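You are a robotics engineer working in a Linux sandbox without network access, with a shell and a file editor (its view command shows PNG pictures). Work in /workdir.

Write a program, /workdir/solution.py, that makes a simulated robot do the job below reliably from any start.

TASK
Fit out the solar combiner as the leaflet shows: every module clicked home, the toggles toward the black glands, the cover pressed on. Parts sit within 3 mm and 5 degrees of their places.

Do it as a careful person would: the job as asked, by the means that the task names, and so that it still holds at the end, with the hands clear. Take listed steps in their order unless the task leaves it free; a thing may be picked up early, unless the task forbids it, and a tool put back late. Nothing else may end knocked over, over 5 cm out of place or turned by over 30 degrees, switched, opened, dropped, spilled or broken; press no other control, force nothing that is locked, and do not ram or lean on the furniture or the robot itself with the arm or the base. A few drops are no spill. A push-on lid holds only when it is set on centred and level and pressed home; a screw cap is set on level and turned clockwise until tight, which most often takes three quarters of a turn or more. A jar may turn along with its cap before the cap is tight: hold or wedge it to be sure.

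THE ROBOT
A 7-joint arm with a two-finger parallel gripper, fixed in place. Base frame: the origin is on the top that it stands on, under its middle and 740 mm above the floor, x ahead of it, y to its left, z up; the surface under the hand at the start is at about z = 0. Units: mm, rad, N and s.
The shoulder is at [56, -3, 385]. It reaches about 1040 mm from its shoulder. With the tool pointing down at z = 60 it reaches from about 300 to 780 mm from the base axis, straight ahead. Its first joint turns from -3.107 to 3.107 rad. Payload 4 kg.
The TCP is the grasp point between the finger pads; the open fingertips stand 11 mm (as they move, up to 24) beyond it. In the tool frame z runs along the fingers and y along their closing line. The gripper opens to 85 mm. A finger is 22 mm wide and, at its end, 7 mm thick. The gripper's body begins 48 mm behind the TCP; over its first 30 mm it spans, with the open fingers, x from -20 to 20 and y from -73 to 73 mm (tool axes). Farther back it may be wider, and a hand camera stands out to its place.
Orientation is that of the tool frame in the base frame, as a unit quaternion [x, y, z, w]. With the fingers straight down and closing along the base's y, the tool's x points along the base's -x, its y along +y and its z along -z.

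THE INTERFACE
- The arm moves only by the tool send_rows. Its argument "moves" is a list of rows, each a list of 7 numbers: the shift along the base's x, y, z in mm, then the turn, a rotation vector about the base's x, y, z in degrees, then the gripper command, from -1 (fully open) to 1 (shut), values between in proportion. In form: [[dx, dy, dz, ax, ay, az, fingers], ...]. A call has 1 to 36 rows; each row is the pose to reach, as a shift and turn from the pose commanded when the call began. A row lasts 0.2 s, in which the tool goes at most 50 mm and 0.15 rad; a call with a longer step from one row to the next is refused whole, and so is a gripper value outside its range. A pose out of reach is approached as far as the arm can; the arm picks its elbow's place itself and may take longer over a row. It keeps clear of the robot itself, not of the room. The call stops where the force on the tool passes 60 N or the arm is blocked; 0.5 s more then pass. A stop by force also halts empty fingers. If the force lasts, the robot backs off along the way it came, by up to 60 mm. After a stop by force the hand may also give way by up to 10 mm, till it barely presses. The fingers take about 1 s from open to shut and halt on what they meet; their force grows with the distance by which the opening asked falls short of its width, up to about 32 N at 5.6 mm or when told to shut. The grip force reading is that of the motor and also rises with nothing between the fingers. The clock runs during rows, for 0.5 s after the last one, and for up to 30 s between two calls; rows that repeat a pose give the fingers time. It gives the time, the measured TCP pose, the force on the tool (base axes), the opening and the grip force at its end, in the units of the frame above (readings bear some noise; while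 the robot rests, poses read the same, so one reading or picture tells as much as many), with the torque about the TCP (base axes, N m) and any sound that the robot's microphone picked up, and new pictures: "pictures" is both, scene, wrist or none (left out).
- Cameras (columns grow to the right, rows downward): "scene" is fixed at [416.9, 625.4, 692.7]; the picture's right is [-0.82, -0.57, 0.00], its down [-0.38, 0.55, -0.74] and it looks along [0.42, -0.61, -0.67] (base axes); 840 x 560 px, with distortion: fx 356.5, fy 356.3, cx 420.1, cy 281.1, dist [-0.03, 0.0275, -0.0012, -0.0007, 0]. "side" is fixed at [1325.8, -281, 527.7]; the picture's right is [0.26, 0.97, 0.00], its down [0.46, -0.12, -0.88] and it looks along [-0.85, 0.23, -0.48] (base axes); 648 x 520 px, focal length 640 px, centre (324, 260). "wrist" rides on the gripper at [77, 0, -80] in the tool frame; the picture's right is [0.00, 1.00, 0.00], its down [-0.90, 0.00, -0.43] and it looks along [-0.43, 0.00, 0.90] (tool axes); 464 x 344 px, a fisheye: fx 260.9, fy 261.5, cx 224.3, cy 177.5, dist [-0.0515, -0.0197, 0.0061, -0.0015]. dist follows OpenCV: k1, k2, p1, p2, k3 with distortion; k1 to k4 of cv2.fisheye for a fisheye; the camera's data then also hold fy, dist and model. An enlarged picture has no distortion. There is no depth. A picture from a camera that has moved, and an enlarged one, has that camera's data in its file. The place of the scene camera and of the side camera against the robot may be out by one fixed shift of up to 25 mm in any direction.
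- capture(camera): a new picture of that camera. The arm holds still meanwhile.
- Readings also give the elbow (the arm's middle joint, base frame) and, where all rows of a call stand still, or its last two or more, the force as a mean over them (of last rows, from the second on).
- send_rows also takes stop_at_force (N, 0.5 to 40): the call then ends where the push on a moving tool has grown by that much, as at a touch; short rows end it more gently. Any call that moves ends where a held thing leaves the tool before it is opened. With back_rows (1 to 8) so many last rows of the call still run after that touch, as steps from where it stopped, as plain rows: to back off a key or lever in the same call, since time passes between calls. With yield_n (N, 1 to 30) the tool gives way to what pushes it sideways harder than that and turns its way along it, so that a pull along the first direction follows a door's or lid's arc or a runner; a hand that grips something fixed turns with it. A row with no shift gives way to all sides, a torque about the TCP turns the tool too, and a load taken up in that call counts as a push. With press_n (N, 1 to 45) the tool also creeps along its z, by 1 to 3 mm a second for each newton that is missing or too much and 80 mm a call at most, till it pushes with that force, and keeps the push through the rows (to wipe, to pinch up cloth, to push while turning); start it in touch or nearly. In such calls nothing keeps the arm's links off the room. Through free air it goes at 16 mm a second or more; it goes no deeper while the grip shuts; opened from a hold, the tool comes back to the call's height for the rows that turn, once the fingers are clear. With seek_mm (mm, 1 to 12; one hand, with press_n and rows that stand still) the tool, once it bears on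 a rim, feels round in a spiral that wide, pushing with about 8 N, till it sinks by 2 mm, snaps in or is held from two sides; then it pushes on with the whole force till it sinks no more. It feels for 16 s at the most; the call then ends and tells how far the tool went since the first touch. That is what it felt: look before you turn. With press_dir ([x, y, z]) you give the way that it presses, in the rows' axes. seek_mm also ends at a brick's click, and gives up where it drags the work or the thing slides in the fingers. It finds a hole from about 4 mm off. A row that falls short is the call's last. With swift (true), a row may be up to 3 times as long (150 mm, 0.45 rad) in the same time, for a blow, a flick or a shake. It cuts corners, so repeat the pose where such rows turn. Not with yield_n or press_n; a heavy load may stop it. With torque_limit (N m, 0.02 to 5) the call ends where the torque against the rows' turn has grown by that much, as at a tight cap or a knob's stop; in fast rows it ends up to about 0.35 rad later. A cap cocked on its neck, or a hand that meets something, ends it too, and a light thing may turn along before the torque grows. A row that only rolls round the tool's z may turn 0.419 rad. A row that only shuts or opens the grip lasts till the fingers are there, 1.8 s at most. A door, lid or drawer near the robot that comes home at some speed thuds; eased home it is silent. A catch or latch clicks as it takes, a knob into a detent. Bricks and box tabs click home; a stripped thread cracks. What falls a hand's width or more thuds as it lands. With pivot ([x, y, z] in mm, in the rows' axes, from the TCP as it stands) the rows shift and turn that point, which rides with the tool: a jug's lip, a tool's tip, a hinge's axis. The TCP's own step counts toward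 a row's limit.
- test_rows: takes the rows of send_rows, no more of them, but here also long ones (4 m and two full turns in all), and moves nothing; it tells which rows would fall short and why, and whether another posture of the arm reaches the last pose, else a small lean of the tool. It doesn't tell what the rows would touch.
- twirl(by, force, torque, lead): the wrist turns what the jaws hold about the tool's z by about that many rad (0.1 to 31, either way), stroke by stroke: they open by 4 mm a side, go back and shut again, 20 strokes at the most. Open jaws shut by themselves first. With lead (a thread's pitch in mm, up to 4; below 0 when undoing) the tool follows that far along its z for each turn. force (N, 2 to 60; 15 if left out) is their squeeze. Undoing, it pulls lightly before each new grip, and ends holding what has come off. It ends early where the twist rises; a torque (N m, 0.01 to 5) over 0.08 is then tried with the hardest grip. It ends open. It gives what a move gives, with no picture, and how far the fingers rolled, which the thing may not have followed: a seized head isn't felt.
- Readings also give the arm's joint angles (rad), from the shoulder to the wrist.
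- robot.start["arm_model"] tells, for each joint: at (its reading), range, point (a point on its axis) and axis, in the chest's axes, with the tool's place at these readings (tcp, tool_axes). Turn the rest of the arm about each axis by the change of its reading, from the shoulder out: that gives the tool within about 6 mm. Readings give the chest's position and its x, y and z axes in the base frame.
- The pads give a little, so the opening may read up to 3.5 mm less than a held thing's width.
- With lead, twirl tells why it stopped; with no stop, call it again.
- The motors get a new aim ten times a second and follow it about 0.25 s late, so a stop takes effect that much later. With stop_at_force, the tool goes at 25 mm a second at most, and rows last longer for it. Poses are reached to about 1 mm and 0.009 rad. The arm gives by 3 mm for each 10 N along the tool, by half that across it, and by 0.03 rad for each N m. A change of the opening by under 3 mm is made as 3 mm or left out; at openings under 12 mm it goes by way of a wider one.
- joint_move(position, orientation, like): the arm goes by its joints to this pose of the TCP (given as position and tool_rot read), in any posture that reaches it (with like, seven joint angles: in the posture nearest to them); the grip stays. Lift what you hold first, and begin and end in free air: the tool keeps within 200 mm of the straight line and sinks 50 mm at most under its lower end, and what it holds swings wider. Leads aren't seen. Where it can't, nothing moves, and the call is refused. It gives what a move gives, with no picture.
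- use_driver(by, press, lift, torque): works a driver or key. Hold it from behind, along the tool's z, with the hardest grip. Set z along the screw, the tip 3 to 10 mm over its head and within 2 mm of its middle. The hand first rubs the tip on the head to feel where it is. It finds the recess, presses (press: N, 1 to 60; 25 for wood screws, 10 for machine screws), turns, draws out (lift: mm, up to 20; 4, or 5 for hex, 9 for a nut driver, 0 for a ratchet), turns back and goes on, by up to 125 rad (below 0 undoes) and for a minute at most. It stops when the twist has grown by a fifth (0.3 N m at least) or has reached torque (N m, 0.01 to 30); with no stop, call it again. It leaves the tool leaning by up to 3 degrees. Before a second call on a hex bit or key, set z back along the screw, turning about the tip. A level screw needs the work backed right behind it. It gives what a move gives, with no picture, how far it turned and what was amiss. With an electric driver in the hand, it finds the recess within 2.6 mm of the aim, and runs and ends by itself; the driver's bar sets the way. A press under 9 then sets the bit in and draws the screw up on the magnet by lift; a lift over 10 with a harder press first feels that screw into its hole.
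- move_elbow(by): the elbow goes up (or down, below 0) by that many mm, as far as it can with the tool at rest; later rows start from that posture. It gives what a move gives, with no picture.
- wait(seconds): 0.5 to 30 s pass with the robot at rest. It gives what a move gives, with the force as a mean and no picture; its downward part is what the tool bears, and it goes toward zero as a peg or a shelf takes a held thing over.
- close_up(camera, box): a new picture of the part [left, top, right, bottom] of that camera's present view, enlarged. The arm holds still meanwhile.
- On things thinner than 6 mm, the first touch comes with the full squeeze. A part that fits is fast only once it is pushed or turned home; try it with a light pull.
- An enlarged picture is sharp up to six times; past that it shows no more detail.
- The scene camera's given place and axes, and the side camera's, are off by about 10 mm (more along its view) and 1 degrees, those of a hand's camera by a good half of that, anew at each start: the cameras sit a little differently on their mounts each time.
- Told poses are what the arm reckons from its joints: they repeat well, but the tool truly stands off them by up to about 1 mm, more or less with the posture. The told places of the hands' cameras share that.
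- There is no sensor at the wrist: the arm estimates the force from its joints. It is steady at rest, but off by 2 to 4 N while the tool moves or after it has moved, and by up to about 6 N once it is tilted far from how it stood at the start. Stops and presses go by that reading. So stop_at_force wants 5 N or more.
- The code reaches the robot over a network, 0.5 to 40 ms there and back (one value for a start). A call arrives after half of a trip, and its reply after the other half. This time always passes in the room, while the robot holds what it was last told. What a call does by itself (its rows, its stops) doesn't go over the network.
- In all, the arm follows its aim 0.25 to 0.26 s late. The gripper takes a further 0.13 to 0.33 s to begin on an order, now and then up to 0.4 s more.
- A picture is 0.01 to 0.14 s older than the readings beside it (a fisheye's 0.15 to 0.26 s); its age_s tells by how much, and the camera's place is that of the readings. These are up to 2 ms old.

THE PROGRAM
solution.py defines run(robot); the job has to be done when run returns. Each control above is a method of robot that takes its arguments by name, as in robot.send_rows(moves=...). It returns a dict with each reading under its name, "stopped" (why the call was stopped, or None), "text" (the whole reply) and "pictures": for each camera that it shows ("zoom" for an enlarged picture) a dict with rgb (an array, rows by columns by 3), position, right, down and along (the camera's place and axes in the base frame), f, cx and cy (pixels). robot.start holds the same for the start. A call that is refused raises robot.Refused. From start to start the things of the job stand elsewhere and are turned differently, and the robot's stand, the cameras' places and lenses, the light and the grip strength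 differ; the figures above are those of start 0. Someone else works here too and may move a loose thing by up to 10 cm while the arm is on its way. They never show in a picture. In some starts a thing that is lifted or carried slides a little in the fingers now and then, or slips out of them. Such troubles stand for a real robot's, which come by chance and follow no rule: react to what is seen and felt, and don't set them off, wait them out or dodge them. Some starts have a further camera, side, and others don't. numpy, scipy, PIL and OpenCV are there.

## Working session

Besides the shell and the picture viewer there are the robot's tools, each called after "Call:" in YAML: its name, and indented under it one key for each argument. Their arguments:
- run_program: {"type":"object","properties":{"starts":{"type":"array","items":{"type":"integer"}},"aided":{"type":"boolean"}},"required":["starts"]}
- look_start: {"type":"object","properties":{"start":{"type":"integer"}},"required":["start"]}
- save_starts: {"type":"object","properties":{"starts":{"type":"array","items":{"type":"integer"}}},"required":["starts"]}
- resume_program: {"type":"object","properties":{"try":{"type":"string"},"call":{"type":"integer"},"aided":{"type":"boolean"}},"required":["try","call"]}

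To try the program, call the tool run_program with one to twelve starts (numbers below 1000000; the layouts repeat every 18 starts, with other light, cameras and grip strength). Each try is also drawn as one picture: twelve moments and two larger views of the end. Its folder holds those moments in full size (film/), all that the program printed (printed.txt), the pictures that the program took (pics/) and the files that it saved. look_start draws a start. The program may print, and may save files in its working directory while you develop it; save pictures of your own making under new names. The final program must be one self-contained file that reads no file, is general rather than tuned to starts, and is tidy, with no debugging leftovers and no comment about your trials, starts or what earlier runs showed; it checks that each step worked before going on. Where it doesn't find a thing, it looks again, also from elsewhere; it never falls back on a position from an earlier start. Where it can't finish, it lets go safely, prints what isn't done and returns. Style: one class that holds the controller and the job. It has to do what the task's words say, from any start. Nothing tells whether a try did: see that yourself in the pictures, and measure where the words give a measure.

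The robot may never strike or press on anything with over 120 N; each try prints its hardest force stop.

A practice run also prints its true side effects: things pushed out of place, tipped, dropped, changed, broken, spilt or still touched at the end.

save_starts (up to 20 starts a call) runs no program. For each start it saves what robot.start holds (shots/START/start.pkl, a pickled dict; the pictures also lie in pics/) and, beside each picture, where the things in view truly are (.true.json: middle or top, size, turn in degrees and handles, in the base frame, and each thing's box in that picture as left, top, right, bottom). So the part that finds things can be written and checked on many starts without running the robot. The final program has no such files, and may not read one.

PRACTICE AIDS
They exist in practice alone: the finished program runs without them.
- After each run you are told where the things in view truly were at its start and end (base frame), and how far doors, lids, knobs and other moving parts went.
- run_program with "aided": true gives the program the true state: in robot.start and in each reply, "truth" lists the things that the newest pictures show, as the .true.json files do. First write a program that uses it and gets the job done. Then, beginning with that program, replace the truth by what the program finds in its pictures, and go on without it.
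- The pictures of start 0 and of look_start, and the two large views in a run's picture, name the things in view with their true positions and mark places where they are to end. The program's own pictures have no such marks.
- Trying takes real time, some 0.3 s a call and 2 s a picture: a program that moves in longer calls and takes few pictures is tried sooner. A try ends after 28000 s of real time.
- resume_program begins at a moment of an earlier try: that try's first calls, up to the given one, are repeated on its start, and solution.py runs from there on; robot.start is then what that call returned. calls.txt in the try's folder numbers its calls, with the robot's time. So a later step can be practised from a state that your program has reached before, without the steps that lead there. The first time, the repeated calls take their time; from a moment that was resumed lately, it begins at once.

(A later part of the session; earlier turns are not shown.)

View /workdir/v/b.png

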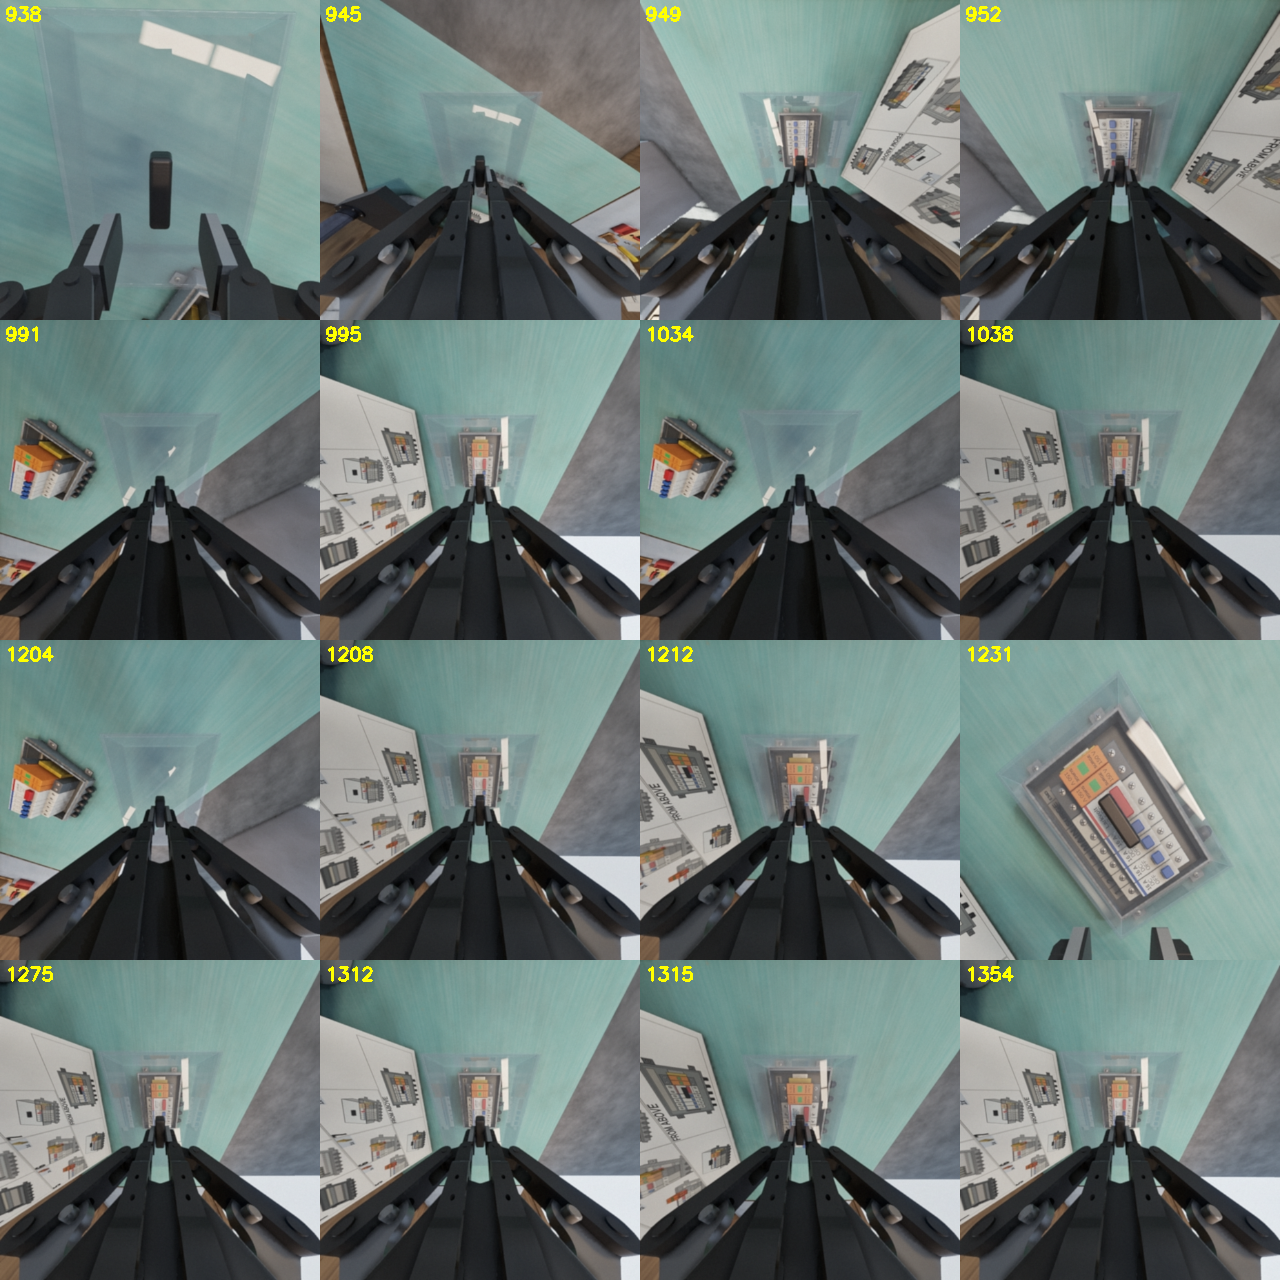

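View /workdir/v/a.png

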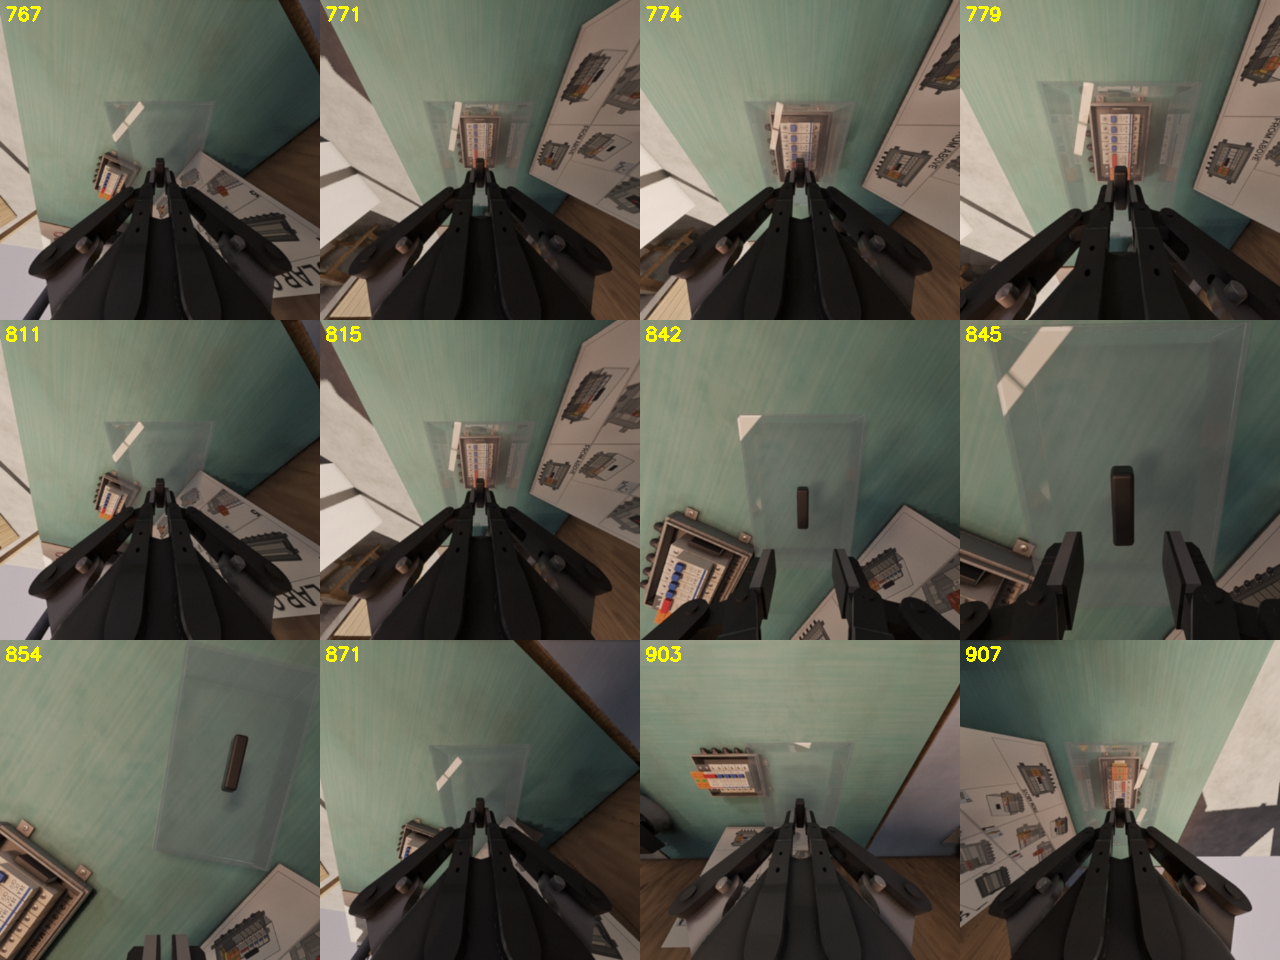

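```bash
cd /workdir; ls; cmp main.py solution.py && cmp main.py main_v9.py && echo same; wc -l src/*.py; cat src/p5.py
```

```text
__pycache__
a.txt
b.txt
boxes.pkl
build.sh
cases.py
chk.py
dev1.py
dl.sh
ds.py
ds1.pkl
dv.py
ex.py
feat.pkl
fs.py
kin.py
lay.py
lf1.py
lf2.py
lf3.pkl
lf3.py
lf4.py
lf5.py
lg.sh
loc.py
m1.pkl
m1.py
m1.txt
m2.pkl
m2.py
m2.txt
m3.pkl
m3.py
main.py
main_v5.py
main_v6.py
main_v7.py
main_v8.py
main_v9.py
mast.py
mast2.py
meas.py
mock.py
mock1.txt
mock2.txt
mont.py
o0.txt
o1.txt
odd.pkl
off.py
old_main.py
par.sh
pics
pm.py
r513.pkl
r513.py
r513b.py
rect.py
risk.py
rows.npy
runs
shots
sol_dev.py
sol_drop.py
sol_fall.py
sol_lean.py
solution.py
src
src_v1
src_v2
src_v3
src_v4
src_v5
src_v6
src_v7
src_v8
src_v9
st.py
start0
stf.py
sv.py
t1.py
t10.py
t11.py
t12.py
t13.py
t14.py
t15.py
t16.py
t17.py
t18.py
t19.py
t2.py
t20.py
t21.py
t22.py
t23.py
t24.py
t25.py
t26.py
t27.py
t28.py
t29.py
t3.py
t3b.py
t4.py
t40.py
t41.py
t42.py
t43.py
t44.py
t45.py
t46.py
t47.py
t48.py
t49.py
t5.py
t50.py
t6.py
t60.py
t61.py
t61.txt
t62.py
t62.txt
t63.py
t64.py
t65.py
t66.py
t67.py
t68.py
t69.py
t7.py
t70.py
t71.py
t72.py
t73.py
t74.py
t75.py
t76.py
t77.py
t78.py
t79.py
t8.py
t9.py
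tr.sh
v
vw.py
why.py
same
   303 src/p1.py
   641 src/p2.py
   208 src/p3.py
   366 src/p4.py
   392 src/p5.py
  1910 total
    # ------------------------------------------------------------ planning

    def standing(self, ignored=None):
        """The box and what is fitted in it, as screens."""
        return [(BLOCKS['box'], self.box), *(solid(part) for part in self.seated if part is not ignored)]

    def obstacles(self, *ignored):
        parts = [part for part in self.loose + self.seated if part not in ignored]
        return np.concatenate([self.fixed, placed(BLOCKS['box'], self.box), *map(bulk, parts)])

    def modules(self):
        """The room that the modules will take in the box."""
        return placed(blocks((-76, 77, -40, 40, 7, 52), (-76, 68, -23, 23, 52, 78)), self.box)

    def unfitted(self):
        return [seat.kind for seat in self.seats if seat not in self.seated]

    def seat(self, kind):
        """A part of this kind as it would sit in the first free place for it."""
        return min((seat for seat in self.seats if seat.kind == kind), key=lambda seat: seat in self.seated)

    def worn_out(self, tool):
        """Whether a handling with the tool at about this pose has twice brought no progress."""
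        return sum(near(tool, failed, 10, 12) for failed in self.failures) >= 2

    def free_spots(self, kind, obstacles):
        """Roomy places in easy reach, well inside the area that is known to be table."""
        radius = np.linalg.norm(corners(BLOCKS[kind])[..., :2], axis=2).max()
        low, high = self.area + [[radius / 2], [-radius / 2]]
        rated = []
        for place in itertools.product(np.arange(low[0], high[0], 30), np.arange(low[1], high[1], 30), [0]):
            x, y, _ = apply(self.box, place)
            reach = np.hypot(x - SHOULDER[0], y)
            if 330 < reach < 690:
                room = clearance(placed(blocks((-1, 1, -1, 1, 0, 80)), shift(x, y)), obstacles, radius + 90)
                failed = sum(np.hypot(*(tool[:2, 3] - (x, y))) < 50 for tool in self.failures)
                inset = min(*(place[:2] - low), *(high - place[:2]), 120)
                rating = room + min(room, radius + 50) + 0.5 * inset - 0.15 * abs(reach - 520) - 50 * failed
                rated.append((rating, (x, y)))
        spots = []
        for _, spot in sorted(rated, reverse=True):
            if len(spots) < 10 and all(np.hypot(*np.subtract(spot, other)) > 55 for other in spots):
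                spots.append(spot)
        return spots

    def good_stage(self, kind, grip, rest, spots, obstacles, q, margin):
        """A pose to put a gripped part in from which it can be taken further; or None."""
        later = np.r_[obstacles, self.modules()]
        return next((pose for pose in stages(kind, grip, rest, spots, obstacles, q, margin)
                     if workable(kind, pose, self.seat(kind).pose, later)), None)

    def plan_fitting(self, part, margin, ignored=()):
        """A grip in which a part can go straight to its seat; or None."""
        if rest_of(part.pose) == 'upright':
            for pose, grip in ways_to_seat(part.kind, part.pose, self.seat(part.kind).pose,
                                           self.obstacles(part, *ignored), margin):
                if not self.worn_out(pose @ grip.pose):
                    part.pose = pose
                    return SimpleNamespace(part=part, grip=grip, rest=None)
        return None

    def plan_staging(self, part, margin, ignored=()):
        """A grip in which a part can be turned toward upright, or else just moved to a better place; or None."""
        obstacles, rest = self.obstacles(part, *ignored), rest_of(part.pose)
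        spots = self.free_spots(part.kind, obstacles)
        for new_rest in better_rests(rest) + [rest]:
            for grip in carrying_grips(part.kind, rest, new_rest):
                tool = part.pose @ grip.pose
                if access(part.kind, part.pose, grip, obstacles, margin) and not self.worn_out(tool):
                    if self.good_stage(part.kind, grip, new_rest, spots, obstacles, posture(tool), 8) is not None:
                        return SimpleNamespace(part=part, grip=grip, rest=new_rest)
        return None

    def plan_salvage(self, part, margin):
        """Any grip in which a part can be taken, however it lies, and set down in a handier way; or None."""
        obstacles = self.obstacles(part)
        spots = self.free_spots(part.kind, obstacles)
        for grip in itertools.islice(any_grips(part.kind, part.pose, obstacles, margin), 700):
            tool, rests = part.pose @ grip.pose, rests_for(part.kind, grip, 1.5)
            if rests and not self.worn_out(tool) and access(part.kind, part.pose, grip, obstacles, margin):
                for rest in rests:
                    if self.good_stage(part.kind, grip, rest, spots, obstacles, posture(tool), 8) is not None:
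                        return SimpleNamespace(part=part, grip=grip, rest=rest)
        return None

    def plan_clearing(self, part, margin):
        """A way to move a neighbour that keeps the hand from a part; or None."""
        close = sorted((other for other in self.loose if other is not part),
                       key=lambda other: clearance(bulk(other), bulk(part), 200))[:3]
        for count in (1, 2, 3):
            for group in itertools.combinations(close, count):
                if self.plan_fitting(part, margin, group) or self.plan_staging(part, margin, group):
                    plan = next(filter(None, (self.plan_staging(other, margin) for other in group)), None)
                    if plan:
                        return plan
        return None

    def plan_ahead(self, kind):
        """A way to move a later part that the modules would hem in; or None."""
        for part in self.loose:
            if part.kind != kind and clearance(bulk(part), self.modules(), 120) < 120:
                later = np.r_[self.obstacles(*self.loose), self.modules()]
                grips = carrying_grips(part.kind, rest_of(part.pose), rest_of(part.pose))
                if not any(access(part.kind, part.pose, grip, later, 4) for grip in grips):
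                    plan = self.plan_staging(part, 3.0)
                    if plan:
                        return plan
        return None

    def plan(self, parts, planners):
        """The first handling of one of the parts that a planner finds, if it can with room to spare."""
        for margin, planner, part in itertools.product(MARGINS, planners, parts):
            plan = planner(part, margin)
            if plan:
                return plan
        if parts[0].inspected:
            self.nudge(parts[0])
        else:
            self.inspect(parts[0])
        raise Trouble(f'no way to take the {parts[0].kind} as it lay', tries=2)

    # ------------------------------------------------------------ handling

    def confirm(self, part, planned, grip, radius):
        """Looks that the part is still where it was and that the way to it is still free."""
        self.note(self.picture(part.centre, radius))
        centre = shift(*middle(part.kind))
        if part not in self.loose or not near(part.pose @ centre, planned @ centre, 6, 12):
            raise Trouble(f'the {part.kind} is not where it was')
        obstacles = self.obstacles(part)
        if clearance(placed(np.r_[HAND_BODY, fingers(grip.width, self.width)], part.pose @ grip.pose), obstacles) < -2:
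            raise Trouble(f'something is in the way to the {part.kind}')

    def pick(self, part, grip):
        """Takes a part and lifts it clear; one that has fallen into the box may need a firm pull."""
        planned, self.attempt = part.pose, part.pose @ grip.pose
        way = next(filter(None, (access(part.kind, planned, grip, self.obstacles(part), gap) for gap in MARGINS)))
        self.travel(way.above)
        self.set_fingers(way.opening)
        self.confirm(part, planned, grip, 160)
        self.creep(part.pose @ grip.pose @ shift(z=-STANDOFF))
        self.confirm(part, planned, grip, 100)
        tool = part.pose @ grip.pose
        self.loose.remove(part)
        self.hints.append(part.centre)
        self.creep(tool @ shift(z=5 - STANDOFF))
        self.creep(tool)
        self.set_fingers(grip.width - SQUEEZE)
        if not -4.5 < self.reading['opening'] - grip.width < 3.5:
            raise Trouble(f'the fingers did not close on the {part.kind} as they should')
        self.hints.pop()
        self.held, self.grip = Part(part.kind, inv(self.tool) @ part.pose, marked=part.marked), grip
        self.creep(shift(*(way.lifted - planned @ grip.pose)[:3, 3]) @ tool, 30 if part.astray else 20)
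        self.creep(self.carrying_pose(way), 20)
        self.check_hold(first=True)

    def nudge(self, part):
        """Drags a part that the fingers cannot get round a little, so that it may come to lie better."""
        self.loose.remove(part)
        self.hints.append(part.centre)
        self.failures = []
        ways = (way for way in drags(part.kind, part.pose, self.obstacles())
                if not any(np.linalg.norm((way[1] - end)[:3, 3]) < 12 for end in self.dragged))
        start, end = next(ways, (None, None))
        if start is not None:
            self.dragged.append(end)
            self.travel(shift(z=CARRY_HEIGHT + 10) @ start)
            self.set_fingers(0)
            self.creep(shift(z=8) @ start)
            self.move(shift(z=-2) @ start, step=2, stop_at_force=5)
            self.move(end, step=3, stop_at_force=14)
            self.rise()
            self.set_fingers(FULLY_OPEN)

    def holding(self):
        return self.reading['opening'] > self.width + 3.5

    def check_hold(self, first=False):
        """Looks how the part sits in the fingers: as it was taken, slid down, or knocked askew."""
        kind, expected, axes = self.held.kind, self.tool @ self.held.pose, self.tool[:3, :3]
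        view = self.picture(apply(expected, middle(kind)), 150 if kind == 'cover' else 75)
        if not self.holding():
            raise Trouble(f'the {kind} slipped out')
        lower = [shift(z=-slide) @ expected for slide in (0, 6, 12, 18)]
        guesses = [(0.0, fit(view, kind, expected, (0.5, 0.4, 0.3, 0.15, 0.3, 0.15), axes=axes)),
                   *[(0.08, fit(view, kind, pose, (0.5, 0.5, 2.5, 0.3, 0.3, 0.3))) for pose in lower[1:]],
                   *[(0.2, fit(view, kind, pose, (3, 0.4, 3, 0.3, 4, 0.3), axes=axes)) for pose in lower]]
        doubt, (pose, self.held.merit) = max(guesses, key=lambda guess: guess[1][1] - guess[0])
        if first or doubt:
            self.held.pose = inv(self.tool) @ pose
        return view

    def put_down(self, rest):
        """Sets the held part on a free spot: in that rest and handy for the next step, or else as it can."""
        kind, obstacles = self.held.kind, np.concatenate([self.obstacles(), *map(bulk, self.vanished)])
        grip = SimpleNamespace(pose=inv(self.held.pose), width=self.grip.width)
        spots = self.free_spots(kind, obstacles)
        rests = sorted(rests_for(kind, grip, 0), key=lambda name: name != rest)
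        options = itertools.chain(
            (self.good_stage(kind, grip, name, spots, obstacles, self.joints, 4) for name in rests),
            (pose for name in rests for pose in stages(kind, grip, name, spots, obstacles, self.joints, 1)))
        stage = next((pose for pose in options if pose is not None), None)
        if stage is None:
            raise Trouble(f'no place for the {kind}')
        way = access(kind, stage, grip, obstacles, 1) or access(kind, stage, grip, obstacles, 4)
        self.attempt = stage @ grip.pose
        self.travel(self.carrying_pose(way))
        self.check_hold()
        self.creep(shift(z=LIFT) @ stage @ inv(self.held.pose))
        self.creep(shift(z=20) @ stage @ inv(self.held.pose))
        self.check_hold()
        self.move(shift(z=-4.5) @ stage @ inv(self.held.pose), step=3, stop_at_force=6)
        if not self.holding() or apply(self.tool, self.held.centre)[2] > apply(stage, middle(kind))[2] + 4:
            raise Trouble(f'the {kind} did not get down to the table')
        self.set_fingers(way.opening)
        known = self.held.marked or kind in ('surge base', 'cover')
        part, self.held = Part(kind, stage, GOOD_MATCH, marked=self.held.marked, inspected=known), None
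        self.loose.append(part)
        self.creep(self.aim @ shift(z=-STANDOFF))
        self.note(self.picture(part.centre, 100))
        self.creep(way.above)

    def press(self, lean):
        """Pushes down, harder and harder and with a lean to one side, till there is a click, and eases off."""
        give, start = compliance(self.joints), self.tool
        for load in (6, 12, 17, 22, 27, 32, 38):
            if self.clicked:
                break
            self.move(shift(*give @ (lean - load * UP)) @ start, hold=2)
        self.move(shift(*give @ (-14 * UP)) @ self.tool, hold=2)
        self.move(self.tool)

    def push_home(self):
        """Lowers the held part into its seat, from a little beside its neighbour, and presses it in."""
        kind = self.held.kind
        seat = self.seat(kind).pose
        aside = 4 if clearance(placed(BLOCKS[kind], seat @ shift(4, 0, 11)), self.obstacles()) > 0 else 0
        level = {'cover': 20, 'cartridge': 34}.get(kind, 18)
        self.attempt = None

        def at(x, y, z):
            return seat @ shift(x, y, z) @ inv(self.held.pose)

        def check_grip():
            self.check_hold()
            if not near(inv(self.held.pose), self.grip.pose, 4, 4):
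                raise Trouble(f'the {kind} has moved in the fingers')

        self.travel(at(aside, 0, CARRY_HEIGHT))
        check_grip()
        self.creep(at(aside, 0, level))
        for x, y in ((0, 0), (-1, 0), (-0.5, 0.8), (-0.5, -0.8), (1.2, 0)):
            check_grip()
            self.clicked = False
            for place, step in ((at(aside, y, 11), 30), (at(x, y, 9), 30), (at(x, y, -4), 1.5)):
                if not self.move(place, step, stop_at_force=7):
                    break
            if not self.holding():
                raise Trouble(f'the {kind} slipped out')
            if self.tool[2, 3] - at(0, 0, 0)[2, 3] < FIRST_TOUCH.get(kind, 1) + 2.5:
                self.press(lean=-0.6 * aside * seat[:3, 0])
                if self.clicked and self.tool[2, 3] - at(0, 0, 0)[2, 3] < 3:
                    break
            self.creep(shift(z=at(0, 0, level)[2, 3] - self.tool[2, 3]) @ self.tool, 20)
            self.creep(at(aside, 0, level), 20)
        else:
            raise Trouble(f'the {kind} did not click home')
        self.leave_seated()

    def leave_seated(self):
        part, self.held = self.seat(self.held.kind), None
        self.seated.append(part)
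        self.set_fingers(self.grip.width + 12)
        self.move(self.aim @ shift(z=-STANDOFF), stop_at_force=15)
        view = self.picture(*framing([part]))
        self.move(shift(z=CARRY_HEIGHT - STANDOFF) @ self.aim, stop_at_force=15)
        self.check_seats([part], view)

    def check_seats(self, parts, *views):
        """Looks, if need be from several sides, that fitted parts are in their places and the right way round."""
        more = (self.look(*framing(parts), 280, self.slant(x, y)) for x, y in CHECK_SLANTS)
        for view in itertools.chain(views, more):
            parts = [part for part in parts if not in_place(view, part, self.standing(part))]
            if not parts:
                return
        self.seated = [part for part in self.seated if part not in parts]
        self.hints += [part.centre for part in parts]
        raise Trouble(f'the {parts[0].kind} is not in its place')

    def rise(self):
        """Lifts the hand and its load above all that is on the table; tells whether nothing held it back."""
        bottom = lowest(self.held.kind, self.tool @ self.held.pose) if self.held else apply(self.tool, [0, 0, 24])[2]
        higher = next(raised(self.aim, max(CARRY_HEIGHT + 10 - bottom, 0)), self.aim)
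        return (self.move(shift(z=min(higher[2, 3] - self.aim[2, 3], LIFT)) @ self.aim, stop_at_force=20)
                and self.move(higher, stop_at_force=20))

    def recover(self):
        """Gets the hand clear and empty after a step went wrong; a part that is caught is left where it is."""
        self.aim = self.tool
        self.move(self.aim, hold=3)
        if self.held and self.holding() and self.rise():
            self.check_hold()
            return self.put_down(rest_of(self.tool @ self.held.pose))
        if self.held:
            self.hints.append(apply(self.tool, self.held.centre) * [1, 1, 0] + 20 * UP)
            self.held = None
        if self.reading['grasp_force'] > 5:
            self.set_fingers(self.reading['opening'] + 12)
        if not self.rise():
            self.move(self.aim @ shift(z=-STANDOFF), stop_at_force=20)
            self.rise()

    # ------------------------------------------------------------ the steps

    def step(self):
        """One look or one handling toward fitting the next part; what has gone astray is put right first."""
        kind = self.unfitted()[0]
        if self.hints or all(part.kind != kind for part in self.loose):
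            self.search()
        strays = sorted((part for part in self.loose if part.astray), key=lambda part: -part.centre[2])
        parts = sorted((part for part in self.loose if part.kind == kind),
                       key=lambda part: (TURNS_LEFT[rest_of(part.pose)], -part.merit))
        if strays:
            plan = self.plan(strays, [self.plan_salvage])
        elif parts:
            planners = self.plan_fitting, self.plan_staging, self.plan_clearing, self.plan_salvage
            plan = self.plan_ahead(kind) or self.plan(parts, planners)
        else:
            raise Trouble(f'the {kind} was not found', tries=15)
        if not plan.part.inspected and (plan.part.merit < 0.8 or not plan.part.marked):
            return self.inspect(plan.part)
        if kind == 'cover' and not plan.rest:
            self.check_seats(self.seated)
        self.pick(plan.part, plan.grip)
        if plan.rest == rest_of(plan.part.pose):
            self.failures.append(self.attempt)
        if plan.rest:
            self.put_down(plan.rest)
        else:
            self.push_home()

    def survey(self):
        self.move(shift(z=max(0, 390 - self.aim[2, 3])) @ self.aim)
        self.find_box()
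        self.search()
        footprints = [apply(part.pose, corners(BLOCKS[part.kind])) for part in self.loose + [Part('box', self.box)]]
        points = apply(inv(self.box), np.concatenate(footprints).reshape(-1, 3))[:, :2]
        self.area = np.array([points.min(0), points.max(0)])

    def persist(self, action, is_done, tries):
        """Repeats an action till its work is done, getting the hand clear and empty after each trouble."""
        troubled = False
        while tries > 0:
            try:
                self.attempt = None
                if troubled:
                    self.recover()
                troubled = False
                action()
                tries -= 1
            except (Trouble, self.robot.Refused) as trouble:
                print(f'Trouble: {trouble}.')
                self.failures += [] if self.attempt is None else [self.attempt]
                troubled, tries = True, tries - getattr(trouble, 'tries', 1)
            if is_done() and not troubled:
                self.failures = []
                return True
        return False

    def let_go(self):
        """Lowers a part that found no place till it rests on something, opens the fingers and raises the hand."""
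        if self.held:
            self.move(shift(z=-lowest(self.held.kind, self.tool @ self.held.pose)) @ self.aim, stop_at_force=6)
            self.set_fingers(self.grip.width + 12)
            self.held = None
        for higher in itertools.islice(raised(self.aim, max(250 - self.aim[2, 3], 0)), 1):
            self.move(higher, stop_at_force=20)

    def fit_out(self):
        """Does the whole job, as far as it can, and tells what is left."""
        if self.area is not None or self.persist(self.survey, lambda: self.area is not None, 3):
            for count in range(len(self.seated), len(SEATS)):
                if not self.persist(self.step, lambda: len(self.seated) > count, 30):
                    self.persist(self.recover, lambda: self.held is None, 3)
                    break
        self.let_go()
        left = self.unfitted()
        print(f"Not fitted: {', '.join(left)}." if left else 'All parts have clicked home and the cover is on.')


def run(robot):
    Fitter(robot).fit_out()
```

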